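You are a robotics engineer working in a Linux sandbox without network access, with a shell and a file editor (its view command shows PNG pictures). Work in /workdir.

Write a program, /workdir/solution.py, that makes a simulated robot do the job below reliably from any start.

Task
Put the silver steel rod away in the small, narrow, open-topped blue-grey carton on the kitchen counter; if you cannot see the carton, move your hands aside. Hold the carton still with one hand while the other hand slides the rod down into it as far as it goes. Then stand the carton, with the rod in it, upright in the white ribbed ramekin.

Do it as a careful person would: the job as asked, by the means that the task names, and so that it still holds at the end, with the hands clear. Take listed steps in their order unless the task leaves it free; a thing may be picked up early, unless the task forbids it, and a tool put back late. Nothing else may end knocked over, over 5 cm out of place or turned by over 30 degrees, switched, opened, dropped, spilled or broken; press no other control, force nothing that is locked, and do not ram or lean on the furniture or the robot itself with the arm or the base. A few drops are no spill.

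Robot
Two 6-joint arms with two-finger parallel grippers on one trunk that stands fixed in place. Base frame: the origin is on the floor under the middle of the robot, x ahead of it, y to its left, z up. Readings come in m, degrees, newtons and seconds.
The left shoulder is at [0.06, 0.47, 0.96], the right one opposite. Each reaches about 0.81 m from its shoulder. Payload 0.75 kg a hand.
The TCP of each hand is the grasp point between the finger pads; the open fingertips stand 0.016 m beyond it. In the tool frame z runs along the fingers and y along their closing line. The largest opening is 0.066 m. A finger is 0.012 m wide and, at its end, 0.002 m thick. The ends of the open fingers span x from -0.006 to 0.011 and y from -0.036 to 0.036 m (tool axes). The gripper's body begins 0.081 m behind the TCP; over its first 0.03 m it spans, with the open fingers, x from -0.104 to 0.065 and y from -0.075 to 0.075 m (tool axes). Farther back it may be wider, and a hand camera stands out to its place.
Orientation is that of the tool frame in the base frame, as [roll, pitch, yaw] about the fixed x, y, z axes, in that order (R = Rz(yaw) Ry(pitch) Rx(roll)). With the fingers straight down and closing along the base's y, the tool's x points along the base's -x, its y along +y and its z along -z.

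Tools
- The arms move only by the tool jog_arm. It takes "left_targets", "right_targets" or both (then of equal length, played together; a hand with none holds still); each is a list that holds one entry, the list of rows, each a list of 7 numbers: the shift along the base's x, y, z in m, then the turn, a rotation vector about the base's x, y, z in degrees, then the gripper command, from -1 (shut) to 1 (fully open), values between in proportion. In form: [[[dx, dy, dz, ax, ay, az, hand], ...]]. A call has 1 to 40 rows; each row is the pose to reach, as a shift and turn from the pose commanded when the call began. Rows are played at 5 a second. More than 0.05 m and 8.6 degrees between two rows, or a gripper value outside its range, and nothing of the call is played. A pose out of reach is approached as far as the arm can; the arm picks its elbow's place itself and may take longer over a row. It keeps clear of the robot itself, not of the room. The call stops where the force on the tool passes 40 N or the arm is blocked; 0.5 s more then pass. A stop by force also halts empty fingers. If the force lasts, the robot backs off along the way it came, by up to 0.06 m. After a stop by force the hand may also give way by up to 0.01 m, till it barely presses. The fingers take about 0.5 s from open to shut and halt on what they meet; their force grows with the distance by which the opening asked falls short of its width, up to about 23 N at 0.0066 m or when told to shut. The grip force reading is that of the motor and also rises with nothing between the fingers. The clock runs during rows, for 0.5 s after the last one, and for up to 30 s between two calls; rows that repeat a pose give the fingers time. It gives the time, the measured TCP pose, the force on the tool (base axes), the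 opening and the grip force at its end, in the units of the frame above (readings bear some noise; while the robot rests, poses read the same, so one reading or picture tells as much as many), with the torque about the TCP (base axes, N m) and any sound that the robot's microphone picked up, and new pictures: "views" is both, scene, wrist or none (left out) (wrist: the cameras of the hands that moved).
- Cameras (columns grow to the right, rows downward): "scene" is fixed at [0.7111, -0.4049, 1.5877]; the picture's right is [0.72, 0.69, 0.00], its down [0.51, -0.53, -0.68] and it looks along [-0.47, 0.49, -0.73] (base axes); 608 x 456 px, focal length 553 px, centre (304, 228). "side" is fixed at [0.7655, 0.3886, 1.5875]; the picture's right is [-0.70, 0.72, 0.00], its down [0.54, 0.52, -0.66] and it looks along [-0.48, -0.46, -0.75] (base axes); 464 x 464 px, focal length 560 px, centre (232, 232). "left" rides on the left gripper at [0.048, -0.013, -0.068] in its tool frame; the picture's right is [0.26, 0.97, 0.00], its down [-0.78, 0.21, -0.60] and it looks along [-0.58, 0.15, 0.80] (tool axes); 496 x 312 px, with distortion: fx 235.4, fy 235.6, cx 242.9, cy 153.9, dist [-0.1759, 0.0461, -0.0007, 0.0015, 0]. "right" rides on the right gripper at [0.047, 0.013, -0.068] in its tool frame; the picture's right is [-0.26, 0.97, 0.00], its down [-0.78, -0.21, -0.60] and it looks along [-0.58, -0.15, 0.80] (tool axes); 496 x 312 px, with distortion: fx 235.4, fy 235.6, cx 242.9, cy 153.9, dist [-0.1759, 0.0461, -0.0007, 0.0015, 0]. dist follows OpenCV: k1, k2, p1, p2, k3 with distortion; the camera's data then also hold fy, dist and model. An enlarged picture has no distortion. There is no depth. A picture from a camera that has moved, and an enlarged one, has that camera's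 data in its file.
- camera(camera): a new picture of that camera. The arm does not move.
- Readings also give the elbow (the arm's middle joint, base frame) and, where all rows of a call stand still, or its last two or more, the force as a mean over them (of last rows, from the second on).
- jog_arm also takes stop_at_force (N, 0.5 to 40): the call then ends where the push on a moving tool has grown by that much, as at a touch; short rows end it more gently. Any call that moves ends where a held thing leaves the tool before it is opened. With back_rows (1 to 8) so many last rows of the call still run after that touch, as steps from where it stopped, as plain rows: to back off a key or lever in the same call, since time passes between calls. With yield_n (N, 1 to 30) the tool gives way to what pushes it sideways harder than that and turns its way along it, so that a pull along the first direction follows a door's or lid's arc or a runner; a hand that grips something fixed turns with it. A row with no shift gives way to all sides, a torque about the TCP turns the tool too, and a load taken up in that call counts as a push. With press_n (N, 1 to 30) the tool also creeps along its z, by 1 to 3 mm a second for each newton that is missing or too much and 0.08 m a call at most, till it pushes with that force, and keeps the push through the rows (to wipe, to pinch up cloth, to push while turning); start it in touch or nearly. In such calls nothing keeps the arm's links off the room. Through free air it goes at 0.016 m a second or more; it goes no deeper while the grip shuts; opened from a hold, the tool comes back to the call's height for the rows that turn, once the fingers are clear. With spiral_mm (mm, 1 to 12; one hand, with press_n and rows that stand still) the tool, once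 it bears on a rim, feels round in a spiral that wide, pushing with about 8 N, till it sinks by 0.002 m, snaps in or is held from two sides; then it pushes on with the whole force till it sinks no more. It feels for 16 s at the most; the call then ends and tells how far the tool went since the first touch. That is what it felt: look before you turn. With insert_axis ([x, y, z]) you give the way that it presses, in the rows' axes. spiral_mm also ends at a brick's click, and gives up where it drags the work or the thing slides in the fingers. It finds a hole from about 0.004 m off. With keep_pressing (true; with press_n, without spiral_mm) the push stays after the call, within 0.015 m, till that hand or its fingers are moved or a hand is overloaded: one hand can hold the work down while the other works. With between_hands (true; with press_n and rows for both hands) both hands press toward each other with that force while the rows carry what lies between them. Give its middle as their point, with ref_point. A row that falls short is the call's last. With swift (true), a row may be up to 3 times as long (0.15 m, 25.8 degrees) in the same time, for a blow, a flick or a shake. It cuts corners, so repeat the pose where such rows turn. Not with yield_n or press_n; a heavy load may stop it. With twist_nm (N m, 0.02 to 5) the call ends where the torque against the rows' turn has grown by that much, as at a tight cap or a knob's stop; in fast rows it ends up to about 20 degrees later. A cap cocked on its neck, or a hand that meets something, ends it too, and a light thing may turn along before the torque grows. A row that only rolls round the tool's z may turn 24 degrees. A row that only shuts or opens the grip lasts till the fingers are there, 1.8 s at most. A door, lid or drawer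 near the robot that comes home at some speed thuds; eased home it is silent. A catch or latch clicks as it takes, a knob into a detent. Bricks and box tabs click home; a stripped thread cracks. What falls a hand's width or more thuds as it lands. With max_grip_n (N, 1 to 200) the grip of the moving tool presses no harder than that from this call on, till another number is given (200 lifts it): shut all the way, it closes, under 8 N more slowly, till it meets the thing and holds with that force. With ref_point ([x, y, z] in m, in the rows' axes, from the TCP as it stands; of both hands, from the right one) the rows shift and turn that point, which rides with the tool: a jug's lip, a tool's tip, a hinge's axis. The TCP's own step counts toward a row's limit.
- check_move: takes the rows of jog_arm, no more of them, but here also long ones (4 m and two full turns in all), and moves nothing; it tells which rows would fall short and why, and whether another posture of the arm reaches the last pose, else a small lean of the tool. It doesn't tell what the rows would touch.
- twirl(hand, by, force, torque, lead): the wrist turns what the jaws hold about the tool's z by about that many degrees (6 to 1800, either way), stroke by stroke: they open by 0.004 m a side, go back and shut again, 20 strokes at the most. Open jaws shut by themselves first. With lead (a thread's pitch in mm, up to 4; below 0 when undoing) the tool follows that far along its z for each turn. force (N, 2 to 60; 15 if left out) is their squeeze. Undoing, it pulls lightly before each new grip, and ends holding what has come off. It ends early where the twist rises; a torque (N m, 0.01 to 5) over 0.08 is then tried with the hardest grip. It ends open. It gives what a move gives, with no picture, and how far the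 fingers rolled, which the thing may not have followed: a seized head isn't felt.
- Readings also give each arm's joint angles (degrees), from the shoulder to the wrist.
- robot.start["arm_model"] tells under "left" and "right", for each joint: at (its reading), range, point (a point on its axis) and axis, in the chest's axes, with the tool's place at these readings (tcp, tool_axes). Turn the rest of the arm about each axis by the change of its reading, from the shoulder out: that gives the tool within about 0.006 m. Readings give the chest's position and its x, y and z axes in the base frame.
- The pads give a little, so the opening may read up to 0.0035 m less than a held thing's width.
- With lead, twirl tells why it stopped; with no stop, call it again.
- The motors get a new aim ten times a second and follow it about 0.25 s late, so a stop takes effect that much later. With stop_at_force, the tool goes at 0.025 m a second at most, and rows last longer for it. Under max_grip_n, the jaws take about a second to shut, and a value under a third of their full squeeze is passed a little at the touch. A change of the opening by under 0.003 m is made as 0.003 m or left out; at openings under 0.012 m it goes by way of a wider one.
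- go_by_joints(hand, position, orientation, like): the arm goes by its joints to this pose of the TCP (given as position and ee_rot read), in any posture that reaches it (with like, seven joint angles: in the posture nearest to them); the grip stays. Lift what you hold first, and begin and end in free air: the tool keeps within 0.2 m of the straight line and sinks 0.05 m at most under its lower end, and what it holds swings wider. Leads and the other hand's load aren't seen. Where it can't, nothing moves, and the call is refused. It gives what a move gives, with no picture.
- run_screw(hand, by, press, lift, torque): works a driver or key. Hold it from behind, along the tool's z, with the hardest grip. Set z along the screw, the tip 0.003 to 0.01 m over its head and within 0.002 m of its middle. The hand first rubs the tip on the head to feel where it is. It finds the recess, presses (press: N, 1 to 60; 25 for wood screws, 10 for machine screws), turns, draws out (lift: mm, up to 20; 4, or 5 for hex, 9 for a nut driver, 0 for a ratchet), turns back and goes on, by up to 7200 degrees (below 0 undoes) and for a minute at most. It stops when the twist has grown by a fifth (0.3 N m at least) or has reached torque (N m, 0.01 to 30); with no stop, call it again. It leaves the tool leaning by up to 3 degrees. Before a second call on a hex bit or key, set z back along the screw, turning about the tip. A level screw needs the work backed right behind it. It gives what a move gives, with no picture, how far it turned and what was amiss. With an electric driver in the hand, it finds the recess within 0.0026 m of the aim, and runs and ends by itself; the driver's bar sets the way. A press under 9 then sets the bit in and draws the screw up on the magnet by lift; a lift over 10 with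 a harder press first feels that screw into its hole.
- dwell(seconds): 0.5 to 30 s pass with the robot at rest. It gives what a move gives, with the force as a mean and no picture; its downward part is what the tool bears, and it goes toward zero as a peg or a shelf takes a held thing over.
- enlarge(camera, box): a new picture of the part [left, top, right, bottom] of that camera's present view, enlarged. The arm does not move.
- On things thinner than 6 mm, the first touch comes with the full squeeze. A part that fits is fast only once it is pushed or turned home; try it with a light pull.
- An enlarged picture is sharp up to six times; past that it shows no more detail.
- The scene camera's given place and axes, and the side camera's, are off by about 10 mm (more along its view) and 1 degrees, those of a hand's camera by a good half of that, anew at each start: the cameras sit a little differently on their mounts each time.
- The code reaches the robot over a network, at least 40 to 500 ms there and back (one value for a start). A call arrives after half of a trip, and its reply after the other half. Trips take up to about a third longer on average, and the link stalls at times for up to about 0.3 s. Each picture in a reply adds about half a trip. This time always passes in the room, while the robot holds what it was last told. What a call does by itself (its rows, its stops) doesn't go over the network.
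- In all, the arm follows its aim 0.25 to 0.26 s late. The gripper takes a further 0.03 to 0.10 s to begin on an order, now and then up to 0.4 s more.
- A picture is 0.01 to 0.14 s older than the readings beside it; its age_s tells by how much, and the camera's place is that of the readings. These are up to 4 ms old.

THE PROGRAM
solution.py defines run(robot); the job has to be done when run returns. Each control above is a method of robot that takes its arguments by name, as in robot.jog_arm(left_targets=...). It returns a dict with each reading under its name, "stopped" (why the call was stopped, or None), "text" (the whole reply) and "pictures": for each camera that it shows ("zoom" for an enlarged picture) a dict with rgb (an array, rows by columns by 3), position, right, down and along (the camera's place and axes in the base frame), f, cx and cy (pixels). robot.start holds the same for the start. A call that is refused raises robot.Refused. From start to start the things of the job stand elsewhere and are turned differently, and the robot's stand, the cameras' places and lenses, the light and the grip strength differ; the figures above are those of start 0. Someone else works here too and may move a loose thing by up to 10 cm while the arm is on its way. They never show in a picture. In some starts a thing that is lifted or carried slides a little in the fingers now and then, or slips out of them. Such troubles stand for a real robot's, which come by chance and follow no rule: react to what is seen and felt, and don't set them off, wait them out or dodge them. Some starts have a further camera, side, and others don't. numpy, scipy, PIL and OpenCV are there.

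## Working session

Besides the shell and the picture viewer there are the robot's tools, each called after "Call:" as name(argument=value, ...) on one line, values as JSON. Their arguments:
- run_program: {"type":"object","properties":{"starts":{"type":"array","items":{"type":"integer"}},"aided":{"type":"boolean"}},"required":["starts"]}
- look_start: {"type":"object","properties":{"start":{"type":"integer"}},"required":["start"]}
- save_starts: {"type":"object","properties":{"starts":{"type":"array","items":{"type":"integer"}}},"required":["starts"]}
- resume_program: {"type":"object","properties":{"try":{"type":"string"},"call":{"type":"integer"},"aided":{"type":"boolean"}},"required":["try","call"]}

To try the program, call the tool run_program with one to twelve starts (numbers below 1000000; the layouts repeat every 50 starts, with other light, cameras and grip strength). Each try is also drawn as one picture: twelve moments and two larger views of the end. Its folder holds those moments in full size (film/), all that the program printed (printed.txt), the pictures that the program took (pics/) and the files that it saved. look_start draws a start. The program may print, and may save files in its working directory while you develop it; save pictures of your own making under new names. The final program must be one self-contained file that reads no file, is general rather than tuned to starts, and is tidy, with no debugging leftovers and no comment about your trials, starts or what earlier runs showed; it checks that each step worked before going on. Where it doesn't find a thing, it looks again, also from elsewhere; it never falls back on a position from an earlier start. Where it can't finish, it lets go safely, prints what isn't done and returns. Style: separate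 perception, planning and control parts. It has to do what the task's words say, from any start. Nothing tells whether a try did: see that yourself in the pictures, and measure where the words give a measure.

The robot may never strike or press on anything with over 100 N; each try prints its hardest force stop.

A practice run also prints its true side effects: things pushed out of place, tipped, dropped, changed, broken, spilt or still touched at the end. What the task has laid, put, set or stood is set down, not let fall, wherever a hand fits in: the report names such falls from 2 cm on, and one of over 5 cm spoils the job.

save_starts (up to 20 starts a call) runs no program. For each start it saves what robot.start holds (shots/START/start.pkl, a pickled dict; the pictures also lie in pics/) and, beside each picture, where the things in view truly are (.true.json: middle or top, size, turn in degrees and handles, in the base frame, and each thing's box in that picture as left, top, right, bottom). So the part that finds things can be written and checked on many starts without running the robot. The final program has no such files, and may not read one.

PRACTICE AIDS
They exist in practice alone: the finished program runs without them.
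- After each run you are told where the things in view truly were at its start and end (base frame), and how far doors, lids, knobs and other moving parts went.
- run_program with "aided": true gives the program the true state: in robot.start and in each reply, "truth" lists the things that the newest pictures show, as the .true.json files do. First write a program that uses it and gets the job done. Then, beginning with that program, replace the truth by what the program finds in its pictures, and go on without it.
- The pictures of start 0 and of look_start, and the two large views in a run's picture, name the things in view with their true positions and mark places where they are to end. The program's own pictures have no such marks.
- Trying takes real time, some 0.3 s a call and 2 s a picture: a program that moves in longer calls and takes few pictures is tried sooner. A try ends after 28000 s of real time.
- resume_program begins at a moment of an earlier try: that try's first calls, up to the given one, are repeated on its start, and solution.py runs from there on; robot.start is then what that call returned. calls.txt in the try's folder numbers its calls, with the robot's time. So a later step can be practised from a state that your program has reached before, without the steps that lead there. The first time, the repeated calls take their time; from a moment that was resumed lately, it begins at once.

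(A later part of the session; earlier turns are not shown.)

```bash
cd /workdir; cat src/p5_job.py
```

```text
# ======================================================================================
# Control: looking, handling and the job
# ======================================================================================

GRIP_FORCE = {CARTON: 20, ROD: 200}
ATTEMPTS = 20


class Body:
    """Moves the arms through free air, among the things it knows and with what it holds."""

    def __init__(self, robot):
        self.rig = Rig(robot)
        self.arms = self.rig.arms
        self.held = {}  # the grasp of each hand that holds something
        self.known = World()

    @property
    def world(self):
        for hand, grasp in self.held.items():
            self.known = self.known.with_pose(grasp.thing, self.arms[hand].pose @ np.linalg.inv(grasp.offset))
        return self.known

    def holds(self, arm):
        return arm.hand in self.held and arm.width > self.held[arm.hand].width - 0.005

    def travel(self, arm, joints):
        world = self.world
        carried = world.group(self.held[arm.hand].thing) if arm.hand in self.held else ()
        obstacles = joined(world.body_without(*carried), *(other.body for other in self.arms.values() if other != arm))
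        load = placed(np.linalg.inv(arm.pose), world.body(*carried))
        path = route(world, arm.hand, arm.joints, joints, arm.width, obstacles, load)
        if path is None:
            raise Mishap(f"the {arm.hand} arm has no free way")
        arm.follow(path, GENTLE if carried else FAST)

    def park(self, arm):
        """Draw an empty hand back from whatever is near it and put it aside."""
        if np.abs(arm.joints - PARKED[arm.hand]).max() < 0.1:
            return
        if gap(arm.body, self.world.body_without()) < 0.025 or arm.pose[2, 3] < COUNTER_Z + 0.07:
            high, near, _ = way_in(arm.hand, arm.pose)
            arm.slide(near)
            arm.slide(high)
        self.travel(arm, PARKED[arm.hand])

    def glance(self, point):
        """Close views of a point from the hands that are free."""
        views = []
        for hand, arm in self.arms.items():
            if hand not in self.held and (joints := plan_glance(self.world, hand, point)) is not None:
                arm.open()
                self.travel(arm, joints)
                views.append(self.rig.view(hand))
                self.park(arm)
        return views

    def tour(self):
        """A scene view and, unless something is held, views of the counter from both hands."""
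        views = []
        for arm in () if self.held else self.arms.values():
            for joints in SURVEY * MIRROR[arm.hand]:
                self.travel(arm, joints)
                views.append(self.rig.view(arm.hand))
            self.travel(arm, SURVEY[0] * MIRROR[arm.hand])
            self.travel(arm, PARKED[arm.hand])
        return [self.rig.view("scene"), *views]


class Observer(Body):
    """Keeps what is known about the things up to date."""

    surveyed = False
    rod_offered = False  # whether the rod has been brought to the carton, and so may be in it
    wary = False  # whether something has gone wrong since the last look

    def survey(self):
        """Calibrate cameras and arms against each other, map the counter and find the things."""
        views = self.tour()
        self.rig.calibration.learn(views[0], views[1:])
        if min(self.rig.calibration.matched(hand) for hand in HANDS) < 4:
            raise Mishap("too few pictures of the counter could be matched")
        self.known.front, feet = map_counter(views)
        self.find(RAMEKIN, CARTON, ROD)
        self.known.clutter, self.surveyed = clutter_at(feet, self.known), True

    def pictures_of(self, thing, pose, hands=(), earlier=()):
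        """Close views of a place, in which the other things hide what lies behind them."""
        earlier = sharpest([view for view in earlier if view.name in HANDS], place(pose, thing.middle), 3)
        views = [*earlier, *self.rig.zoom(placed(pose, thing.body)), *(self.rig.view(hand) for hand in hands)]
        return [view.behind(self.world.body_without(thing)) for view in views]

    def rod_in_carton(self, hands=(), earlier=()):
        """The rod's pose if it is seen to stick out of the carton, or None."""
        carton = self.world.poses[CARTON]
        found = fit_in_carton(self.pictures_of(ROD, rods_in(carton)[0], hands, earlier), carton)
        return found.pose if found.merit > ROD_HEAD.least_merit else None

    def examine(self, thing, guess, views, shift, lead):
        """The best fit of a resting thing near a guess. With views from several sides, a carton may lean."""
        closer = self.pictures_of(thing, guess, earlier=views)
        found = fit_at_rest(thing, closer, guess, shift, lead)
        if (thing is CARTON and found.merit < CARTON.sure_merit and len(closer) > 2
                and gap(placed(guess, CARTON.body), self.world.body(RAMEKIN)) < 0.06):
            propped = best_fit(CARTON, closer, propped_cartons(place(found.pose, CARTON.middle)), PROPPED)
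            return propped if propped.merit > found.merit + 2 * CLEAR_LEAD else found
        return found

    def search(self, thing, views):
        """A thing's pose, looked for where it is expected and then wherever the views show its like, or None."""
        if thing is ROD and self.rod_offered and (pose := self.rod_in_carton(earlier=views)) is not None:
            return pose
        best, bar = None, thing.least_merit
        if thing in self.world.poses:
            found = self.examine(thing, at_rest(self.world, thing), views, 0.008, CLEAR_LEAD)
            if found.merit > bar:
                best, bar = found.pose, found.merit + CLEAR_LEAD
        if bar < thing.sure_merit:
            rest = [view.behind(self.world.body_without(thing) + [0, 0, 0, 0.005]) for view in views]
            for guesses in thing.sightings(rest, self.world.front):
                rough = best_fit(thing, sharpest(rest, place(guesses[0], thing.middle)), guesses, rough_doubt(thing))
                found = self.examine(thing, rough.pose, views, 0.004, 0)
                if found.merit > bar:
                    best, bar = found.pose, found.merit
        return best

    def looks_for(self, thing):
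        """Ever more views: from the scene camera, from close by where a thing is expected, and from all around."""
        views = [self.rig.view("scene")]
        if not (thing is CARTON and self.wary):  # from a single viewpoint, a fallen carton may seem to stand
            yield views
        if thing is ROD and self.rod_offered:
            yield (views := views + self.glance(place(self.world.poses[CARTON], CARTON_SIZE[2] * UP)))
        elif thing in self.world.poses:
            yield (views := views + self.glance(place(at_rest(self.world, thing), thing.middle)))
        yield views + self.tour()

    def find(self, *things):
        """Locate resting things, looking as thoroughly as it takes."""
        for thing in things:
            poses = (self.search(thing, views) for views in self.looks_for(thing))
            if (pose := next((pose for pose in poses if pose is not None), None)) is None:
                raise Mishap(f"the {thing.name} is not to be seen")
            self.world.poses[thing] = pose

    def shift_of(self, thing, arm):
        """Look at a resting thing from close by. Returns how far it is from its known place, as far as can be seen."""
        pose = self.world.poses[thing]
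        views = self.pictures_of(thing, pose, [arm.hand])
        found = fit_at_rest(thing, views, pose, 0.006)
        if found.merit < thing.least_merit:
            return np.inf if found.seen > 0.3 and found.quality < thing.least_merit else 0.0
        self.known = self.world.with_pose(thing, found.pose)
        return displacement(thing, pose, found.pose)

    def slip_in(self, arm, *helpers, unseen=0.0):
        """Measure a held thing in the fingers. Returns by how much it has slid, or `unseen`."""
        grasp = self.held[arm.hand]
        thing = grasp.thing
        if not self.holds(arm):
            raise Mishap(f"the {thing.name} has slipped out of the fingers")
        pose = self.world.poses[thing]
        views = self.pictures_of(thing, pose, [arm.hand, *(helper.hand for helper in helpers)])
        found = fit_in_fingers(thing, views, arm.pose, pose)
        if found.merit < 0.8 * thing.least_merit:
            return unseen
        grasp.offset = np.linalg.solve(found.pose, arm.pose)
        return displacement(thing, pose, found.pose)


class Worker(Observer):
    """The skills, and the job that is made of them."""

    def take(self, grasp):
        """Close the fingers on a thing, looking at it once more before each part of the approach."""
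        arm, thing = self.arms[grasp.hand], grasp.thing

        def stages():
            return way_in(arm.hand, grasp.tool(self.world))

        arm.open(grasp.opening)
        self.travel(arm, inverse(arm.hand, stages()[0]))
        for stage in (1, 2):
            if self.shift_of(thing, arm) > 0.012:
                raise Mishap(f"the {thing.name} is not where it was seen before")
            arm.slide(blend(arm.pose, stages()[stage], 0.75))
            arm.slide(stages()[stage], SLOW)
        arm.settle(stages()[2])
        arm.close(GRIP_FORCE[thing])
        if thing is ROD and 0.005 < arm.width < grasp.width - 0.0023:
            self.world.poses[ROD] = reversed_rod(self.world.poses[ROD])
            raise Mishap("the fingers have closed on the rod's thin end")
        if not grasp.width - 0.0045 < arm.width < grasp.width + 0.002:
            self.world.missed[arm.hand].append(arm.joints)
            raise Mishap(f"the fingers did not get the {thing.name} as planned")
        pose = pinched(arm.pose, self.world.poses[thing])
        views = self.pictures_of(thing, pose, [arm.hand])
        found = fit(thing, views, pose, on_counter(thing, 0.002, 0.02), reluctance=0.01)
        pose = found.pose if found.merit > thing.least_merit else pose
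        self.held[arm.hand] = replace(grasp, offset=np.linalg.solve(pose, arm.pose), skew=np.eye(4), origin=pose)

    def let_go(self, arm):
        """Open the fingers a little, then wide, and withdraw the hand."""
        world = self.world
        if arm.hand in self.held and not self.holds(arm):
            thing = self.held[arm.hand].thing
            self.known = world.with_pose(thing, at_rest(world, thing))
        self.held.pop(arm.hand, None)
        if arm.grip == -1:
            width = arm.width
            arm.open(width + 0.008)
            arm.open(width + PLAY)
        self.park(arm)

    def carry(self, arm, goals, target=None):
        """Set a held thing down at the best of the goals, replanning if it slides or its target moves."""
        grasp = self.held[arm.hand]
        for _ in range(6):
            if target and self.shift_of(target, arm) == np.inf:
                self.find(target)
            plan = plan_carry(self.world, [grasp], goals(self.world))[1]
            if plan is None:
                self.world.missed[arm.hand].append(arm.joints)
                raise Mishap(f"there is no way to carry the {grasp.thing.name}")
            for stage in plan.stages:
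                arm.slide(stage)
                if self.slip_in(arm) > 0.005 or (target and self.shift_of(target, arm) > 0.006):
                    break
            else:
                if all(abs(arm.feel_down(plan.goal @ grasp.offset)) > 0.007 for _ in range(2)):
                    raise Mishap(f"the {grasp.thing.name} did not touch down where it should")
                return self.let_go(arm)
        raise Mishap(f"the {grasp.thing.name} does not stay put in the fingers")

    def rod_stages(self, aside=(0, 0, 0)):
        """The left hand's way down into the carton, aimed so far from its middle."""
        left, right = self.arms["left"], self.arms["right"]
        offset, carton = self.held["left"].offset, self.world.poses[CARTON]
        heading = plan_insertion(self.world, right.body, offset, left.joints)[1]
        if heading is None:
            raise Mishap("the rod cannot be brought over the carton")
        return [shifted(pose, carton[:3, :3] @ aside) for pose in way_down(carton, heading, offset)]

    def line_up(self, aside):
        """Hold the rod upright over the carton's mouth. Returns the tool's poses there and at the bottom."""
        left, right = self.arms["left"], self.arms["right"]
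        for _ in range(4):
            side, over, home = self.rod_stages(aside)
            if np.abs(inverse("left", over) - left.joints).max() > 0.8:
                self.travel(left, inverse("left", side))
            left.slide(over, SLOW)
            left.settle(over, point=place(np.linalg.inv(self.held["left"].offset), ROD_LENGTH * UP))
            if self.slip_in(left, right, unseen=np.inf) < 0.003:
                return over, home
        raise Mishap("the rod is not seen to line up with the carton")

    def insert(self):
        """Turn the rod upright over the held carton and slide it down until it stands on the floor."""
        left, right = self.arms["left"], self.arms["right"]
        left.slide(shifted(left.pose, 0.03 * UP))
        self.slip_in(left)
        self.rod_offered = True
        self.travel(left, inverse("left", self.rod_stages()[0]))
        self.slip_in(right)
        self.slip_in(left, right)
        for aside in ([0, 0, 0], [0, 0, 0], 0.003 * Y, -0.003 * Y, 0.006 * X, -0.006 * X):
            over, home = self.line_up(aside)
            above = left.feel_down(home)
            self.slip_in(left, right)
            if above > -0.01 and self.world.rod_depth > CARTON_DEPTH - 0.007:
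                return
            left.slide(over, SLOW)
            self.slip_in(left, right)
        raise Mishap("the rod does not go into the carton")

    def pack(self, hold, pick):
        """Hold the carton, put the rod in, and take both to the ramekin."""
        left, right = self.arms["left"], self.arms["right"]
        self.take(hold)
        right.lean(0.005)
        self.take(pick)
        self.insert()
        self.let_go(left)
        pose = self.rod_in_carton(["right"])
        if pose is None:
            raise Mishap("the rod is not to be seen in the carton")
        self.world.poses[ROD] = pose
        if plan_carry(self.world, [self.held["right"]], ramekin_goals(self.world))[0] < hold.cost + REGRASP:
            self.carry(right, ramekin_goals, RAMEKIN)

    def deliver(self, carry):
        self.take(carry.grasp)
        self.carry(self.arms[carry.grasp.hand], ramekin_goals, RAMEKIN)

    def move(self, grasp, goals):
        self.take(grasp)
        self.carry(self.arms[grasp.hand], lambda world: goals)

    def reseat(self, grasp):
        """Push the rod back into the fallen carton."""
        arm = self.arms[grasp.hand]
        self.take(grasp)
        arm.slide(shifted(arm.pose, way_back_in(self.world)), SLOW)
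        arm.slide(shifted(arm.pose, -0.002 * UP), SLOW)
        self.let_go(arm)

    def put_back(self, arm):
        """Set a held thing down where it was taken from."""
        grasp = self.held[arm.hand]
        down = grasp.origin @ grasp.offset
        if displacement(grasp.thing, grasp.origin, self.world.poses[grasp.thing]) > 0.01:
            arm.slide(shifted(arm.pose, max(0.0, COUNTER_Z + 0.1 - arm.pose[2, 3]) * UP))
            self.travel(arm, inverse(arm.hand, shifted(down, 0.03 * UP)))
            arm.feel_down(down)

    def put_down(self, arm):
        """Set a held thing down on whatever is under it."""
        body = self.world.body(self.held[arm.hand].thing)
        arm.feel_down(shifted(arm.pose, (COUNTER_Z - (body[:, 2] - body[:, 3]).min()) * UP))

    def withdraw(self):
        """Put down what the hands hold and move them aside."""
        for arm in self.arms.values():
            for way in (self.put_back, self.put_down):
                with suppress(Mishap):
                    if self.holds(arm):
                        way(arm)
                    break
            self.let_go(arm)

    def advance(self):
        """Look at the counter and take the next step. Returns False when the job is seen to be done."""
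        self.withdraw()
        if self.surveyed:
            self.find(RAMEKIN, CARTON, ROD)
        else:
            self.survey()
        self.wary = False
        if not self.world.undone():
            return False
        step = plan_next(self.world)
        if step is None:
            raise Mishap("the things lie where the hands cannot work with them")
        skill, arguments = step
        getattr(self, skill)(*arguments)
        return True


def run(robot):
    worker = Worker(robot)
    for _ in range(ATTEMPTS):
        try:
            if not worker.advance():
                return print("The rod is in the carton, and the carton stands in the ramekin.")
        except Mishap as mishap:
            print(f"Trouble: {mishap}.")
            worker.wary = True
    with suppress(Mishap):
        worker.withdraw()
    print("Not done:", ", ".join(worker.world.undone()) or "the result could not be confirmed")
```

```bash
cd /workdir; cat src/p3_planning.py
```

```text
# ======================================================================================
# Planning
# ======================================================================================

MIRROR = {"right": np.ones(6), "left": np.array([-1, 1, 1, -1, 1, -1])}
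PARKED = {"left": np.radians([-5, -104, 88, 0, 106, 0]), "right": np.radians([-35, -104, 88, 0, 106, 0])}
# Right-arm postures that look down on the work area and between them turn every joint.
SURVEY = np.radians([[42, -76, 72, 0, 94, 42], [29, -51, 50, 52, 68, 130], [36, -66, 75, 58, 58, 35],
                     [61, -66, 60, -30, 96, -2], [62, -50, 48, -48, 76, -125], [27, -52, 42, 27, 84, -150]])
# Joint limits, which also keep the elbow and the wrist from getting straight.
LOWEST, HIGHEST = np.radians([[-150, -130, 14, -160, 13, -172], [150, 30, 150, 160, 119, 172]])
COMFORT = np.radians([20, 20, 30, 30, 22, 25])
BENT_ELBOW = np.radians(37)  # with a straighter elbow, the joints' friction reads as a force that stops the arm
HOLD_HEIGHT, ROD_GRIP = 0.048, 0.032  # where the pads go: above the carton's base, below the rod's head
HOVER = 0.012  # of the rod's tip over the carton's mouth
WEDGING_DEPTH = 0.052  # a rod that is less deep in the carton wedges in its mouth when it is raised
PLAY, TIGHT_PLAY = 0.028, 0.012  # by how much the fingers open wider than a thing
EASY = 3.0  # a plan that costs less is taken as it is
REGRASP = 4.0  # the cost of letting go of the carton and taking it anew


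@dataclass
class World:
    """What the robot believes about the counter."""

    front: float = 0.0  # x of its front edge
    clutter: np.ndarray = field(default_factory=joined)
    poses: dict = field(default_factory=dict)
    missed: dict = field(default_factory=lambda: {hand: [] for hand in HANDS})  # postures of grasps that failed

    def with_pose(self, thing, pose):
        """The world after a thing, with what is in it, has moved."""
        move = pose @ np.linalg.inv(self.poses[thing])
        return replace(self, poses=self.poses | {part: move @ self.poses[part] for part in self.group(thing)})

    def body(self, *things):
        return joined(*(placed(self.poses[thing], thing.body) for thing in things if thing in self.poses))

    def body_without(self, *things):
        return self.body(*(thing for thing in self.poses if thing not in things))

    def group(self, thing):
        return (CARTON, ROD) if thing is CARTON and self.packed else (thing,)

    @property
    def rod_depth(self):
        """How far the rod reaches into the carton."""
        if CARTON not in self.poses or ROD not in self.poses:
            return 0
        ends = place(np.linalg.solve(self.poses[CARTON], self.poses[ROD]), [0 * UP, ROD_LENGTH * UP])
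        end = ends[ends[:, 2].argmin()]
        within = (np.abs(end[:2]) < CARTON_SIZE[:2] / 2 + 0.002).all() and end[2] > -0.01
        return max(CARTON_SIZE[2] - end[2], 0) if within else 0

    @property
    def packed(self):
        return self.rod_depth > 0.02

    @property
    def carton_stands(self):
        return CARTON in self.poses and tilt_of(self.poses[CARTON]) < 8

    @property
    def carton_lies(self):
        return CARTON in self.poses and lies(self.poses[CARTON])

    @property
    def carton_in_ramekin(self):
        return (CARTON in self.poses and RAMEKIN in self.poses
                and np.linalg.norm((self.poses[CARTON] - self.poses[RAMEKIN])[:2, 3]) < RAMEKIN_MOUTH - 0.01)

    def undone(self):
        """The parts of the job that are still to do."""
        parts = {"the rod is not in the carton": self.packed,
                 "the carton does not stand upright in the ramekin": self.carton_stands and self.carton_in_ramekin}
        return [text for text, done in parts.items() if not done]


def displacement(thing, before, after):
    """How far a thing has moved, at the point where that is most."""
    points = thing.body[:, :3]
    return np.linalg.norm(place(after, points) - place(before, points), axis=1).max()


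def clutter_at(feet, world):
    """A body for the tall things with these feet, without those that belong to the job."""
    known = world.body_without()
    feet = feet[cdist(feet[:, :2], known[:, :2]).min(1) > 0.05]
    feet = np.unique(np.round(feet / 0.03), axis=0) * 0.03
    return joined(*(balls([x, y, COUNTER_Z + 0.03, 0.03], [x, y, COUNTER_Z + 0.16, 0.03], 4) for x, y, _ in feet))


def at_rest(world, thing):
    """The pose that a thing takes when it is left where it was last known to be."""
    pose = world.poses[thing]
    if thing is ROD:
        return lying_rod(place(pose, ROD.middle), np.radians(heading_of(pose[:3, 2])))
    if thing is CARTON and tilt_of(pose) < 30:
        return standing([*pose[:2, 3], COUNTER_Z + RAMEKIN_FLOOR * world.carton_in_ramekin], heading_of(pose[:3, 0]))
    return pose


@dataclass
class Grasp:
    hand: str
    thing: Thing
    offset: np.ndarray  # the tool's pose in the frame of the held thing
    skew: np.ndarray  # the turn of the thing that the closing fingers will undo
    width: float
    opening: float  # of the fingers on their way in
    cost: float
    origin: np.ndarray = None  # where the thing was taken from

    def tool(self, world):
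        return world.poses[self.thing] @ self.skew @ self.offset


def straight(hand, poses):
    """Joint positions along straight moves of the tool from each pose to the next."""
    yield inverse(hand, poses[0])
    for start, end in zip(poses, poses[1:]):
        shift, rotation = difference(start, end)
        count = int(max(np.linalg.norm(shift) / 0.02, np.linalg.norm(rotation) / 0.15)) + 1
        for step in range(count):
            yield inverse(hand, blend(start, end, (step + 1) / count))


def strain(joints):
    """0 for an easy posture, more near the limits and infinite beyond them."""
    room = np.minimum(joints - LOWEST, HIGHEST - joints)
    if room.min() < 0:
        return np.inf
    return np.sum(np.maximum(0, 1 - room / COMFORT) ** 2) + 40 * max(0, BENT_ELBOW - joints[2])


def path_cost(world, hand, path, opening, obstacles, between=joined(), load=joined(), margin=0.004):
    """The worst strain and tightness on a path. `between` may be between the fingers, `load` rides in them."""
    postures, worst = [], 0
    for joints in path:
        worst = max(worst, strain(joints))
        if worst == np.inf or (postures and np.abs(joints - postures[-1]).max() > 0.5):
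            return np.inf
        postures.append(joints)
    least, near_clutter = np.inf, False
    for joints in postures[::-1]:
        body, held = arm_body(hand, joints, opening), placed(forward(hand, joints), load)
        least = min(least, height_of(body[FINGERTIP_BALLS:]), gap(joined(body, held), obstacles),
                    gap(body[FINGER_BALLS:], between))
        if least < margin or height_of(body) < -0.001 or height_of(held) < -0.003:
            return np.inf
        near_clutter = near_clutter or gap(body, world.clutter) < 0
    return worst + max(0, 1 - (least - margin) / 0.012) ** 2 + 2 * near_clutter


def cheapest(options, limit=None):
    """Of pairs of a cost and a choice, the cheapest one, looking at `limit` possible ones at most."""
    possible = islice((option for option in options if option[0] < np.inf), limit)
    return min(possible, key=lambda option: option[0], default=(np.inf, None))


def way_in(hand, pose):
    """Tool poses that lead to a grasp: high above it, close before it, and there."""
    near = shifted(pose, -0.045 * pose[:3, 2])
    inward = unit((SHOULDER[hand] - near[:3, 3]) * [1, 1, 0])
    return [shifted(near, 0.05 * UP + 0.012 * inward), near, pose]


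def route(world, hand, start, end, opening, obstacles, load=joined()):
    """Joint positions that lead through free air from one posture to another, or None. A load stays over the counter."""
    def moved(joints, shift):
        return inverse(hand, shifted(forward(hand, joints), shift))

    def raised(joints, height):
        return moved(joints, height * (UP + 0.5 * unit(SHOULDER[hand] - forward(hand, joints)[:3, 3])))

    def cost(corners):
        path = np.vstack([np.linspace(a, b, int(np.abs(a - b).max() / 0.08) + 2)
                          for a, b in zip([start, *corners], corners)])
        away = np.minimum(np.abs(path - start).max(1), np.abs(path - end).max(1)) > 0.12
        least, inmost = 1.0, np.inf
        for joints in path[away]:
            held = placed(forward(hand, joints), load)
            body = joined(arm_body(hand, joints, opening), held)
            least = min(least, gap(body, obstacles), height_of(body), max(gap(body, world.clutter), 0.01))
            inmost = min(inmost, held[:, 0].mean() if len(held) else np.inf)
            if least < 0.008:
                return np.inf
        return len(corners) + 200 * max(0, 0.03 - least) + 40 * max(0, world.front + 0.07 - inmost)

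    home, halfway = SURVEY[0] * MIRROR[hand], (start + end) / 2
    detours = [[], [home], [raised(home, 0.06)]]
    for height in (0.04, 0.08):
        leave, arrive = raised(start, height), raised(end, height)
        detours += [[moved(halfway, height * way)] for way in (UP, X, Y, -Y, UP + X, UP + Y, UP - Y)]
        detours += [[leave], [arrive], [leave, arrive], [leave, home, arrive]]
    return cheapest((cost([*detour, end]), [*detour, end]) for detour in detours
                    if all(strain(joints) < np.inf for joints in detour))[1]


def plan_glance(world, hand, point):
    """A posture from which a hand's camera sees a point from close by, or None."""
    def option(aside, pitch, distance):
        pose = tool_pose(point, heading_of(point - SHOULDER[hand]) + aside, pitch) @ frame(-distance * LINE_OF_SIGHT)
        joints = inverse(hand, pose)
        cost = path_cost(world, hand, [joints], MAX_OPENING, world.body_without(), margin=0.03)
        return cost + abs(aside) / 100 + abs(pitch - 60) / 50 + 10 * distance, joints

    return cheapest(option(*way) for way in product((0, -30, 30), (30, 45, 60, 75, 90), (0.12, 0.18, 0.26)))[1]


def shapes_of_grasp(thing):
    """Ways to pinch a thing: the offset, the skew, the width, and how little each is liked."""
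    if thing is CARTON:
        pitches = (-45, -25, -10, 0, 10, 20, 25, 35, 45, 60, 75, 90, 105, 120, 135, 150, 165, 180)
        for face, pitch, skew, higher in product(range(0, 360, 90), pitches, (0, -13, 13), (0, 0.012, -0.015)):
            offset = tool_pose((HOLD_HEIGHT + higher) * UP, face, pitch) @ frame(-PAD)
            wide = face % 180 > 0
            dislike = 0.2 * wide + 0.3 * (not 20 < pitch <= 90) + abs(skew) / 6 + 250 * abs(higher)
            yield offset, frame(axes=turn(2, np.radians(skew))), CARTON_SIZE[1 - wide], dislike
    else:
        for lean, flip, skew in product((0, -15, 15, -30, 30, -45, 45), (np.pi, 0), (0, -30, 30)):
            reach = FINGERTIP - ROD_RADIUS + 0.001 + abs(lean) * 0.00005
            offset = tool_pose(ROD_GRIP * UP, 0, lean) @ frame(axes=turn(2, flip)) @ frame([-PAD[0], 0, -reach])
            turned = frame(ROD_GRIP * UP, turn(0, np.radians(skew))) @ frame(-ROD_GRIP * UP)
            yield offset, turned, 2 * ROD_RADIUS, abs(lean) / 30 + abs(skew) / 8


SHAPES_OF_GRASP = {thing: list(shapes_of_grasp(thing)) for thing in (CARTON, ROD)}


def grasps(world, thing, hands=HANDS, suits=lambda offset: True, beside=joined()):
    """The possible grasps of a thing where it is, the best first."""
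    found, obstacles = [], joined(world.body_without(thing), beside)
    for hand, (offset, skew, width, dislike) in product(hands, SHAPES_OF_GRASP[thing]):
        pose = world.poses[thing] @ skew @ offset
        if suits(offset) and abs(pose[2, 1]) < 0.7 and pose[2, 2] < -0.2 and strain(inverse(hand, pose)) < np.inf:
            path = list(straight(hand, way_in(hand, pose)))
            dislike += 3 * sum(np.abs(path[-1] - joints).max() < 0.15 for joints in world.missed[hand])
            for play, extra in ((PLAY, 0), (TIGHT_PLAY, 2)):
                cost = path_cost(world, hand, path, width + play, obstacles, between=world.body(thing), margin=0.003)
                if cost < np.inf:
                    found.append(Grasp(hand, thing, offset, skew, width, width + play, dislike + extra + cost))
                    break
    return sorted(found, key=lambda grasp: grasp.cost)


def way_across(world, grasp, goal):
    """The cost and the tool poses of the lowest way to lift a grasped thing, bring it over a goal and leave it there."""
    hand, group = grasp.hand, world.group(grasp.thing)
    start, end = grasp.tool(world), goal @ grasp.offset
    after = world.with_pose(grasp.thing, goal)
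    leaving = path_cost(world, hand, straight(hand, way_in(hand, end)), grasp.width + PLAY,
                        after.body_without(*group), between=after.body(*group), margin=0.002)
    load, obstacles = placed(np.linalg.inv(end), after.body(*group)), world.body_without(*group)
    floors = [height_of(world.body(*group)), height_of(after.body(*group))]
    for height in (0.016, 0.036, RAMEKIN_HEIGHT + 0.013, 0.08) if leaving < np.inf else ():
        poses = [shifted(pose, max(height - floor, 0) * UP) for pose, floor in zip((start, end), floors)]
        across = path_cost(world, hand, straight(hand, poses), grasp.width, obstacles, load=load, margin=0.008)
        if across < np.inf:
            down = path_cost(world, hand, straight(hand, [poses[1], end]), grasp.width, obstacles, load=load,
                             margin=0.002)
            return max(leaving, across, down) + 5 * height, poses
    return np.inf, None


@dataclass
class Carry:
    grasp: Grasp
    goal: np.ndarray
    stages: list  # tool poses: lifted, and over the goal


def plan_carry(world, ways, goals):
    """The cost and the best carry by any of the grasps to any of the goals, which come with a cost of their own."""
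    options = []
    for grasp, (extra, goal) in product(ways, goals):
        end = goal @ grasp.offset
        if end[2, 2] < -0.1 and (final := strain(inverse(grasp.hand, end))) < np.inf:
            shift, rotation = difference(grasp.tool(world), end)
            effort = grasp.cost + extra + np.linalg.norm(shift) + 0.2 * np.linalg.norm(rotation)
            options.append((effort + final, effort, grasp, goal))
    best = np.inf, None
    for least, effort, grasp, goal in sorted(options, key=lambda option: option[0])[:120]:
        if least + 0.4 > best[0]:
            break
        cost, stages = way_across(world, grasp, goal)
        best = cheapest([best, (effort + cost, Carry(grasp, goal, stages))])
    return best


def ramekin_goals(world):
    """Poses of the carton standing in the ramekin: in its middle, or a little nearer to the arm."""
    middle = world.poses[RAMEKIN][:3, 3] + RAMEKIN_FLOOR * UP
    nearer = 0.012 * unit((SHOULDER["right"] - middle) * [1, 1, 0])
    return [(cost, standing(middle + shift, yaw))
            for cost, shift in ((0, 0), (1.5, nearer)) for yaw in range(0, 360, 12)]


def rod_in_carton(carton, heading, raised=0.0):
    """The rod's pose when it stands on its tip on the carton's floor, or so much higher."""
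    floor = place(carton, CARTON_FLOOR * UP)
    axes = turn(2, np.radians(heading)) @ turn(0, np.pi)
    return frame(floor + (ROD_LENGTH + raised) * UP, axes)


def way_down(carton, heading, offset):
    """Tool poses for the rod: off to the side, over the carton's mouth, and all the way down."""
    over = rod_in_carton(carton, heading, CARTON_DEPTH + HOVER) @ offset
    return [shifted(over, 0.015 * UP - 0.04 * over[:3, 2]), over, rod_in_carton(carton, heading) @ offset]


def plan_insertion(world, holder, offset, joints=None):
    """The cost and the heading of the left hand's best way down past the holding arm, near `joints` if given."""
    carton, obstacles = world.poses[CARTON], joined(world.body(RAMEKIN), holder)

    def cost(heading):
        poses = way_down(carton, heading, offset)
        if strain(inverse("left", poses[-1])) == np.inf:
            return np.inf
        there = path_cost(world, "left", straight("left", poses), 2 * ROD_RADIUS, obstacles, between=world.body(CARTON))
        if there == np.inf:
            return np.inf
        back = straight("left", way_in("left", poses[-1]))
        swing = 0 if joints is None else 0.3 * np.abs(inverse("left", poses[1]) - joints).max()
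        return swing + max(there, path_cost(world, "left", back, 2 * ROD_RADIUS + PLAY, obstacles))

    return cheapest((cost(heading), heading) for heading in range(-165, 60, 15))


def hold_suits(offset):
    """A hold has to come from the side, to leave the carton's mouth free."""
    return offset[2, 2] > -0.45


def raising_suits(offset):
    """To stand the carton up, the hand has to come from the side of its mouth."""
    return offset[2, 2] < -0.5


def rod_grasp_suits(offset):
    """With the rod upright, the hand has to point level or a little down, with its camera below."""
    return offset[2, 0] > 0.8 and offset[2, 2] > -0.3


def plan_packing(world):
    """The cost and the best pair of grasps to hold the carton where it stands and put the rod in."""
    def options():
        for hold in grasps(world, CARTON, ["right"], hold_suits)[:3]:
            holder = arm_body("right", inverse("right", hold.tool(world)), hold.width)
            for pick in grasps(world, ROD, ["left"], rod_grasp_suits, holder)[:1]:
                cost, heading = plan_insertion(world, holder, pick.offset)
                if cost < np.inf:
                    packed = replace(world, poses=world.poses | {ROD: rod_in_carton(world.poses[CARTON], heading)})
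                    holding = plan_carry(packed, [hold], ramekin_goals(world))[0]
                    yield pick.cost + cost + min(holding, hold.cost + REGRASP), (hold, pick)

    if not world.carton_stands or world.carton_in_ramekin:
        return np.inf, None
    return cheapest(options())


def awkwardness(thing, pose):
    """How far a thing is from where, and how, the arms work on it with most ease."""
    x, y, _ = place(pose, thing.middle)
    if thing is ROD:
        return np.hypot(x - 0.44, y - 0.20) + (180 - abs(heading_of(pose[:3, 2]))) / 500
    return np.hypot(x - 0.47, y - 0.04) + abs((heading_of(pose[:3, 0]) + 10) % 180 - 90) / 600 + tilt_of(pose) / 100


def free_spots(world, thing, lying=False):
    """Clear places on the counter for a thing, the best first. With `lying`, the carton is only turned."""
    obstacles, pose = joined(world.body_without(*world.group(thing)), world.clutter), world.poses[thing]
    points = list(product(world.front + np.arange(0.09, 0.28, 0.03), np.arange(-0.11, 0.3, 0.03), [COUNTER_Z]))
    if lying:
        points.sort(key=lambda point: np.linalg.norm(point - pose[:3, 3]))
        spots = [standing(point, yaw) @ frame((pose[2, 3] - COUNTER_Z) * UP, pose[:3, :3])
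                 for point, yaw in product(points, range(0, 360, 45))]
    else:
        spots = ([lying_rod(point, np.radians(heading)) for point, heading in product(points, range(0, 360, 45))]
                 if thing is ROD else [standing(point, yaw) for point, yaw in product(points, (30, 55, 80, 105))])
        spots.sort(key=lambda spot: awkwardness(thing, spot))
    return [spot for spot in spots if gap(world.with_pose(thing, spot).body(*world.group(thing)), obstacles) > 0.04]


def plan_move(world, thing, outlook, lying=False):
    """The cost, the grasp and the goals of the best move to a spot whose outlook is a low cost."""
    def options():
        for spot in free_spots(world, thing, lying):
            goals = [(0, spot), (0, spot @ frame(axes=turn(2, np.pi)))]
            cost, carry = plan_carry(world, ways, goals)
            if carry:
                yield cost + outlook(world.with_pose(thing, spot)), (carry.grasp, goals)

    ways = grasps(world, thing)
    return cheapest(islice(options(), 40), limit=4)


def way_back_in(world):
    """The shift that takes the rod's tip to the floor of the fallen carton, just clear of the counter."""
    ahead = place(world.poses[CARTON], CARTON_FLOOR * UP) - place(world.poses[ROD], ROD_LENGTH * UP)
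    return np.array([*ahead[:2], 0.004])


def plan_reseating(world):
    """The best grasp to push the rod back into the fallen carton, or None."""
    def option(grasp):
        path = straight(grasp.hand, [grasp.tool(world), shifted(grasp.tool(world), way_back_in(world))])
        return grasp.cost + path_cost(world, grasp.hand, path, grasp.opening, world.body(CARTON, RAMEKIN)), grasp

    return cheapest(map(option, grasps(world, ROD)), limit=5)[1]


def plan_next(world):
    """The name of the skill to use next and its arguments, or None."""
    def delivery(after):
        return plan_carry(after, grasps(after, CARTON), ramekin_goals(after))

    def packing(after):
        return plan_packing(after)[0]

    def taking(thing, *conditions):
        return lambda after: min((grasp.cost for grasp in grasps(after, thing, *conditions)), default=np.inf)

    def nearing(thing):
        return thing, lambda after: 200 * awkwardness(thing, after.poses[thing])

    if world.carton_lies and 0.008 < world.rod_depth < WEDGING_DEPTH and (grasp := plan_reseating(world)):
        return "reseat", [grasp]
    # Moves that make the next step easy, and moves that only help when nothing else can be done.
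    turning = [(CARTON, taking(CARTON, HANDS, raising_suits), True)] if world.carton_lies else []
    if world.packed:
        cost, carry = delivery(world)
        direct, easing = ("deliver", [carry]), [(CARTON, lambda after: delivery(after)[0])]
        freeing = turning
    else:
        cost, pair = plan_packing(world)
        direct, easing = ("pack", pair), [(CARTON, packing), (ROD, packing)]
        freeing = [nearing(ROD), nearing(CARTON), *turning, (CARTON, taking(ROD))]
    for move in easing if cost > EASY else []:
        total, plan = plan_move(world, *move)
        if total < cost:
            return "move", plan
    if cost < np.inf:
        return direct
    for thing, outlook, *lying in freeing:
        total, plan = plan_move(world, thing, outlook, *lying)
        if total < outlook(world):
            return "move", plan
    return None
```

```bash
cd /workdir; cat src/p4_control.py; cat src/p1_geometry.py
```

```text
# ======================================================================================
# Control: the arms and cameras
# ======================================================================================

class Mishap(Exception):
    """A step did not work out; the robot has to look again and replan."""


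# Largest step from one row to the next, in metres at the TCP and radians at any joint, and the most steps in a call.
FAST, GENTLE, SLOW = (0.035, 0.12, 22), (0.016, 0.07, 8), (0.005, 0.03, 8)


class Arm:
    """Moves one arm to true, calibrated poses and makes up for the friction in its joints."""

    DEAD_BAND = np.radians([0.16, 1.15, 0.35, 0.17, 0.22, 0.10])
    REVERSAL = np.radians(0.08)

    def __init__(self, rig, hand):
        self.rig, self.hand = rig, hand
        self.grip = 1.0
        self.leaning = 0.0  # how far the command lies below the hand, to press it down

    @property
    def read_joints(self):
        return inverse(self.hand, read_pose(self.rig.reply, self.hand))

    @property
    def joints(self):
        return self.read_joints + self.rig.calibration.joint_errors(self.hand)

    @property
    def pose(self):
        return forward(self.hand, self.joints)

    @property
    def width(self):
        return self.rig.reply[f"{self.hand}_gripper_width"]

    @property
    def body(self):
        return arm_body(self.hand, self.joints, self.width)

    def jog(self, rows, **options):
        rows = [[float(value) for value in [*row, self.grip]] for row in rows]
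        return self.rig.call("jog_arm", **{f"{self.hand}_targets": [rows]}, **options)

    def follow(self, path, pace):
        """Pass through joint positions, in legs that each set out from where the arm has really got to."""
        corners = np.array([self.joints, *path])
        tools = np.array([forward(self.hand, joints)[:3, 3] for joints in corners])
        lengths = np.maximum(np.linalg.norm(np.diff(tools, axis=0), axis=1) / pace[0],
                             np.abs(np.diff(corners, axis=0)).max(1) / pace[1])
        marks = np.r_[0, np.cumsum(lengths + 1e-9)]
        ends = np.linspace(0, marks[-1], int(marks[-1] / pace[2]) + 2)
        for first, last in zip(ends, ends[1:]):
            share = np.linspace(0, 1, int(1.3 * (last - first)) + 3)[1:]
            share = (share + (1 - np.cos(np.pi * share)) / 2) / 2
            self.play(np.column_stack([np.interp(first + share * (last - first), marks, joint) for joint in corners.T]))

    def play(self, steps):
        """Lead each joint by its dead band while it moves; at rest it would creep on, so end without."""
        aims, lead, last = [self.joints], np.zeros(6), self.joints
        for joints in [*steps, steps[-1], steps[-1]]:
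            lead = np.clip(lead + (joints - last) / self.REVERSAL, -1, 1)
            aims.append(joints + self.DEAD_BAND * lead)
            last = joints
        errors = self.rig.calibration.joint_errors(self.hand)
        commands = [forward(self.hand, joints - errors) for joints in [*aims, last]]
        poses = []
        for before, command in zip(commands, commands[1:]):
            shift, rotation = difference(before, command)
            parts = int(max(np.linalg.norm(shift) / 0.048, np.linalg.norm(rotation) / 0.145)) + 1
            poses += [blend(before, command, (part + 1) / parts) for part in range(parts)]
        poses.insert(0, shifted(commands[0], -self.leaning * UP))
        self.leaning = 0.0
        for first in range(0, len(poses) - 1, 40):
            moves = [difference(poses[first], pose) for pose in poses[first + 1:first + 41]]
            stopped = self.jog([[*shift, *np.degrees(rotation)] for shift, rotation in moves])["stopped"]
            if stopped:
                raise Mishap(f"the {self.hand} arm was stopped: {stopped}")

    def slide(self, pose, pace=GENTLE):
        """Move in a straight line."""
        path = np.array(list(straight(self.hand, [self.pose, pose])))
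        if np.abs(np.diff(path, axis=0)).max() > 0.8:
            raise Mishap(f"the {self.hand} wrist would have to swing round")
        self.follow(path[1:], pace)

    def settle(self, pose, tolerance=0.0015, point=PAD, tries=4):
        """Correct the pose until a point of the tool frame is within the tolerance of its place."""
        for attempt in range(tries):
            miss = np.linalg.norm(place(self.pose, point) - place(pose, point))
            if miss < tolerance and np.linalg.norm(difference(self.pose, pose)[1]) < 12 * tolerance:
                return
            if miss > 0.006 and attempt > 1:
                raise Mishap(f"something is in the way of the {self.hand} hand")
            self.slide(pose, SLOW)

    def feel_down(self, pose, beyond=0.014):
        """Go down to a pose in steps until something bears the hand. Returns how far above it that was."""
        pressed = 0.0
        while (above := self.pose[2, 3] - pose[2, 3]) > -beyond:
            step = 0.004 if pressed > 0.005 else np.clip(above - 0.006, 0.004, 0.016)
            aim = shifted(pose, (above - step) * UP)
            self.slide(aim, SLOW)
            short = self.pose[2, 3] - aim[2, 3]
            pressed = pressed + short if short > 0.0016 else 0.0
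            if pressed > 0.006 and step - short < 0.0016:
                self.jog([[0, 0, pressed, 0, 0, 0]])
                return above - step + short
        return above

    def lean(self, depth):
        """Bear down lightly until the next move."""
        self.leaning += depth
        self.jog([[0, 0, -depth, 0, 0, 0]])

    def open(self, width=MAX_OPENING):
        self.grip = 2 * min(width, MAX_OPENING) / MAX_OPENING - 1
        self.jog(np.zeros((2, 6)))

    def close(self, force):
        self.grip = -1.0
        self.jog(np.zeros((3, 6)), max_grip_n=force)


class Rig:
    """The robot: its latest readings, its arms and its calibrated cameras."""

    def __init__(self, robot):
        self.robot, self.reply = robot, robot.start
        self.calibration = Calibration()
        self.arms = {hand: Arm(self, hand) for hand in HANDS}

    def call(self, tool, **arguments):
        try:
            reply = getattr(self.robot, tool)(**arguments)
        except self.robot.Refused as refusal:
            raise Mishap(f"{tool} was refused: {refusal}") from refusal
        if "left_position" in reply:
            self.reply = reply
        return reply

    def calibrated(self, picture, camera):
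        arms = {hand: (arm.read_joints, arm.width) for hand, arm in self.arms.items()}
        return self.calibration.apply(View(picture, camera, arms))

    def view(self, camera):
        return self.calibrated(self.call("camera", camera=camera)["pictures"][camera], camera)

    def zoom(self, body, margin=0.02):
        """Enlarged scene views of a body: one, or none where the camera does not cover it."""
        wide = self.calibrated(self.robot.start["pictures"]["scene"], "scene")
        pixels = wide.project(body[:, :3])
        if not wide.inside(pixels).any():
            return []
        size = np.array(wide.rgb.shape[1::-1])
        border = (margin + body[:, 3].max()) * wide.scale(body[:, :3].mean(0))
        half = size * np.clip(((np.ptp(pixels, axis=0) / 2 + border) / size).max(), 1 / 12, 1 / 2)
        middle = np.clip((pixels.min(0) + pixels.max(0)) / 2, half, size - half)
        box = [int(round(value)) for value in (*(middle - half), *(middle + half))]
        return [self.calibrated(self.call("enlarge", camera="scene", box=box)["pictures"]["zoom"], "scene")]


"""Put the steel rod into its carton and stand the carton in the ramekin.

The arms' readings are off by some degrees, so the robot first calibrates itself: it matches
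the counter's grain between the scene camera and the hand cameras. Things are then located by
fitting their shapes to the pictures. The right hand holds the carton, the left slides the rod
in, and the right carries both to the ramekin. After any mishap it looks again and replans.

Poses are 4 x 4 matrices in the base frame; lengths are in metres.
"""
from contextlib import suppress
from copy import copy
from dataclasses import dataclass, field, replace
from functools import cached_property
from itertools import islice, product

import cv2
import numpy as np
from scipy.optimize import least_squares
from scipy.spatial.distance import cdist
from scipy.spatial.transform import Rotation

# ======================================================================================
# Geometry and kinematics
# ======================================================================================

COUNTER_Z = 0.89
# Carton frame: origin in the middle of its base, x along its wide side, z toward its mouth.
CARTON_SIZE = np.array([0.032, 0.022, 0.070])
CARTON_LIP, CARTON_FLOOR, CARTON_STRIPE = 0.0017, 0.004, (0.0450, 0.0474)
CARTON_DEPTH = CARTON_SIZE[2] - CARTON_FLOOR
# Rod frame: origin at its blunt head, z toward its tapered tip.
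ROD_LENGTH, ROD_RADIUS = 0.120, 0.0055
ROD_PROFILE = ([0, 0.062, 0.066, 0.108, 0.120], [0.0055, 0.0055, 0.0042, 0.0042, 0.0026])  # radius along it
RAMEKIN_RADIUS, RAMEKIN_MOUTH, RAMEKIN_FOOT = 0.0445, 0.040, 0.042
RAMEKIN_HEIGHT, RAMEKIN_FLOOR = 0.046, 0.008

HANDS = ("left", "right")
SHOULDER = {"left": np.array([0.06, 0.47, 0.96]), "right": np.array([0.06, -0.47, 0.96])}
UPPER_ARM, FOREARM, WRIST_TO_TCP = 0.3059, 0.3, 0.2
FINGERTIP, MAX_OPENING = 0.016, 0.066
PAD = np.array([0.004, 0, 0.009])  # where the fingers pinch, in the tool frame
LINE_OF_SIGHT = np.array([-0.3, 0, 1])  # from the TCP, in the tool frame: where the hand's camera sees best
WRIST_TO_TOOL = np.array([[0.0, 0, 1], [0, 1, 0], [-1, 0, 0]])
X, Y, UP = np.eye(3)


def unit(v):
    return v / np.linalg.norm(v, axis=-1, keepdims=True)


def turn(axis, angle):
    """Rotation matrix about the x, y or z axis (0, 1 or 2), by an angle in radians."""
    i, j = (axis + 1) % 3, (axis + 2) % 3
    matrix = np.eye(3)
    matrix[i, i] = matrix[j, j] = np.cos(angle)
    matrix[j, i], matrix[i, j] = np.sin(angle), -np.sin(angle)
    return matrix


def frame(position=(0, 0, 0), axes=np.eye(3)):
    pose = np.eye(4)
    pose[:3, :3], pose[:3, 3] = axes, position
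    return pose


def twist(steps):
    """Poses from steps of six numbers: a shift and a rotation vector."""
    steps = np.asarray(steps, float)
    poses = np.broadcast_to(np.eye(4), steps.shape[:-1] + (4, 4)).copy()
    poses[..., :3, :3] = Rotation.from_rotvec(steps[..., 3:]).as_matrix()
    poses[..., :3, 3] = steps[..., :3]
    return poses


def difference(start, end):
    """Shift and rotation vector, in base axes, that lead from one pose to another."""
    return end[:3, 3] - start[:3, 3], Rotation.from_matrix(end[:3, :3] @ start[:3, :3].T).as_rotvec()


def blend(start, end, share):
    shift, rotation = difference(start, end)
    axes = Rotation.from_rotvec(share * rotation).as_matrix() @ start[:3, :3]
    return frame(start[:3, 3] + share * shift, axes)


def shifted(pose, shift):
    return frame(pose[:3, 3] + shift, pose[:3, :3])


def place(pose, points):
    """Points given in the frame of a pose, in base coordinates."""
    return np.asarray(points) @ pose[:3, :3].T + pose[:3, 3]


def heading_of(direction):
    return np.degrees(np.arctan2(direction[1], direction[0]))


def tilt_of(pose):
    return np.degrees(np.arccos(np.clip(pose[2, 2], -1, 1)))


def standing(position, yaw):
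    return frame(position, turn(2, np.radians(yaw)))


def tool_pose(position, heading, pitch):
    """Fingers that point toward `heading`, `pitch` degrees below level, and close level."""
    return frame(position, turn(2, np.radians(heading)) @ turn(1, np.radians(pitch)) @ WRIST_TO_TOOL)


def forward(hand, joints):
    """Tool pose for the joints: base, shoulder, elbow, forearm roll, wrist pitch, wrist roll."""
    upper = turn(2, joints[0]) @ turn(1, joints[1])
    fore = upper @ turn(1, joints[2])
    wrist = fore @ turn(0, joints[3]) @ turn(1, joints[4]) @ turn(0, joints[5])
    position = SHOULDER[hand] + UPPER_ARM * upper[:, 0] + FOREARM * fore[:, 0] + WRIST_TO_TCP * wrist[:, 0]
    return frame(position, wrist @ WRIST_TO_TOOL)


def inverse(hand, pose):
    """Joints for a tool pose, with the elbow up. Out of reach, the elbow comes out straight."""
    reach = pose[:3, 3] - WRIST_TO_TCP * pose[:3, 2] - SHOULDER[hand]
    span = np.linalg.norm(reach)
    base = np.arctan2(reach[1], reach[0])
    rise = np.arccos(np.clip((span ** 2 + UPPER_ARM ** 2 - FOREARM ** 2) / (2 * span * UPPER_ARM), -1, 1))
    shoulder = -np.arcsin(reach[2] / span) - rise
    elbow = np.arccos(np.clip((span ** 2 - UPPER_ARM ** 2 - FOREARM ** 2) / (2 * UPPER_ARM * FOREARM), -1, 1))
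    m = (turn(2, base) @ turn(1, shoulder + elbow)).T @ pose[:3, :3] @ WRIST_TO_TOOL.T
    return np.array([base, shoulder, elbow, np.arctan2(m[1, 0], -m[2, 0]),
                     np.arccos(np.clip(m[0, 0], -1, 1)), np.arctan2(m[0, 1], m[0, 2])])


def read_pose(reply, hand):
    axes = Rotation.from_euler("xyz", reply[f"{hand}_ee_rot"], degrees=True).as_matrix()
    return frame(reply[f"{hand}_position"], axes)


# Bodies are rows of (x, y, z, radius): balls that together cover a thing.

def balls(start, end, count):
    return np.linspace(start, end, count)


def placed(pose, body):
    return np.column_stack([place(pose, body[:, :3]), body[:, 3]])


def joined(*bodies):
    return np.vstack([np.zeros((0, 4))] + [body for body in bodies if body is not None])


CARTON_BODY = joined(*(balls([x, 0, 0.012, 0.012], [x, 0, 0.060, 0.012], 5) for x in (-0.006, 0.006)))
ROD_BODY = balls([0, 0, ROD_RADIUS, ROD_RADIUS], [0, 0, ROD_LENGTH - ROD_RADIUS, ROD_RADIUS], 12)
RAMEKIN_BODY = np.array([[0.040 * np.cos(a), 0.040 * np.sin(a), z, 0.006]
                         for a in np.radians(np.arange(0, 360, 15)) for z in (0.008, 0.019, 0.030, 0.040)])
FINGER_BODY = np.vstack([np.stack([balls([0.002, 0.003, 0.011, 0.004], [-0.015, 0.017, -0.054, 0.012], 7),
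                                   balls([0.006, 0.003, 0.011, 0.004], [0.017, 0.017, -0.054, 0.012], 7)],
                                  1).reshape(-1, 4), [0, 0.017, -0.068, 0.018]])
PALM_BODY = joined(balls([0, -0.057, -0.088, 0.023], [0, 0.057, -0.088, 0.023], 6),
                   balls([-0.045, 0, -0.112, 0.020], [-0.087, 0, -0.113, 0.030], 2),
                   balls([0.030, 0, -0.086, 0.016], [0.048, 0, -0.080, 0.021], 2),
                   balls([-0.008, 0, -0.125, 0.033], [0, 0, -0.200, 0.038], 3))
FINGER_BALLS, FINGERTIP_BALLS = 2 * len(FINGER_BODY), 12


def arm_body(hand, joints, opening):
    """Fingers, palm and forearm in base coordinates, in order from the fingertips back."""
    tool = forward(hand, joints)
    finger = FINGER_BODY + [0, opening / 2, 0, 0]
    fingers = np.stack([finger, finger * [1, -1, 1, 1]], 1).reshape(-1, 4)
    elbow = SHOULDER[hand] + UPPER_ARM * (turn(2, joints[0]) @ turn(1, joints[1]))[:, 0]
    wrist = place(tool, -WRIST_TO_TCP * UP)
    return joined(placed(tool, joined(fingers, PALM_BODY)), balls([*wrist, 0.04], [*elbow, 0.04], 7)[1:])


def height_of(body):
    """How far a body's lowest point is above the counter."""
    return (body[:, 2] - body[:, 3]).min(initial=np.inf) - COUNTER_Z


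def gap(body, others):
    """Least distance between the surfaces of two bodies."""
    if not len(others):
        return np.inf
    return (cdist(body[:, :3], others[:, :3]) - body[:, 3:] - others[:, 3]).min()
```

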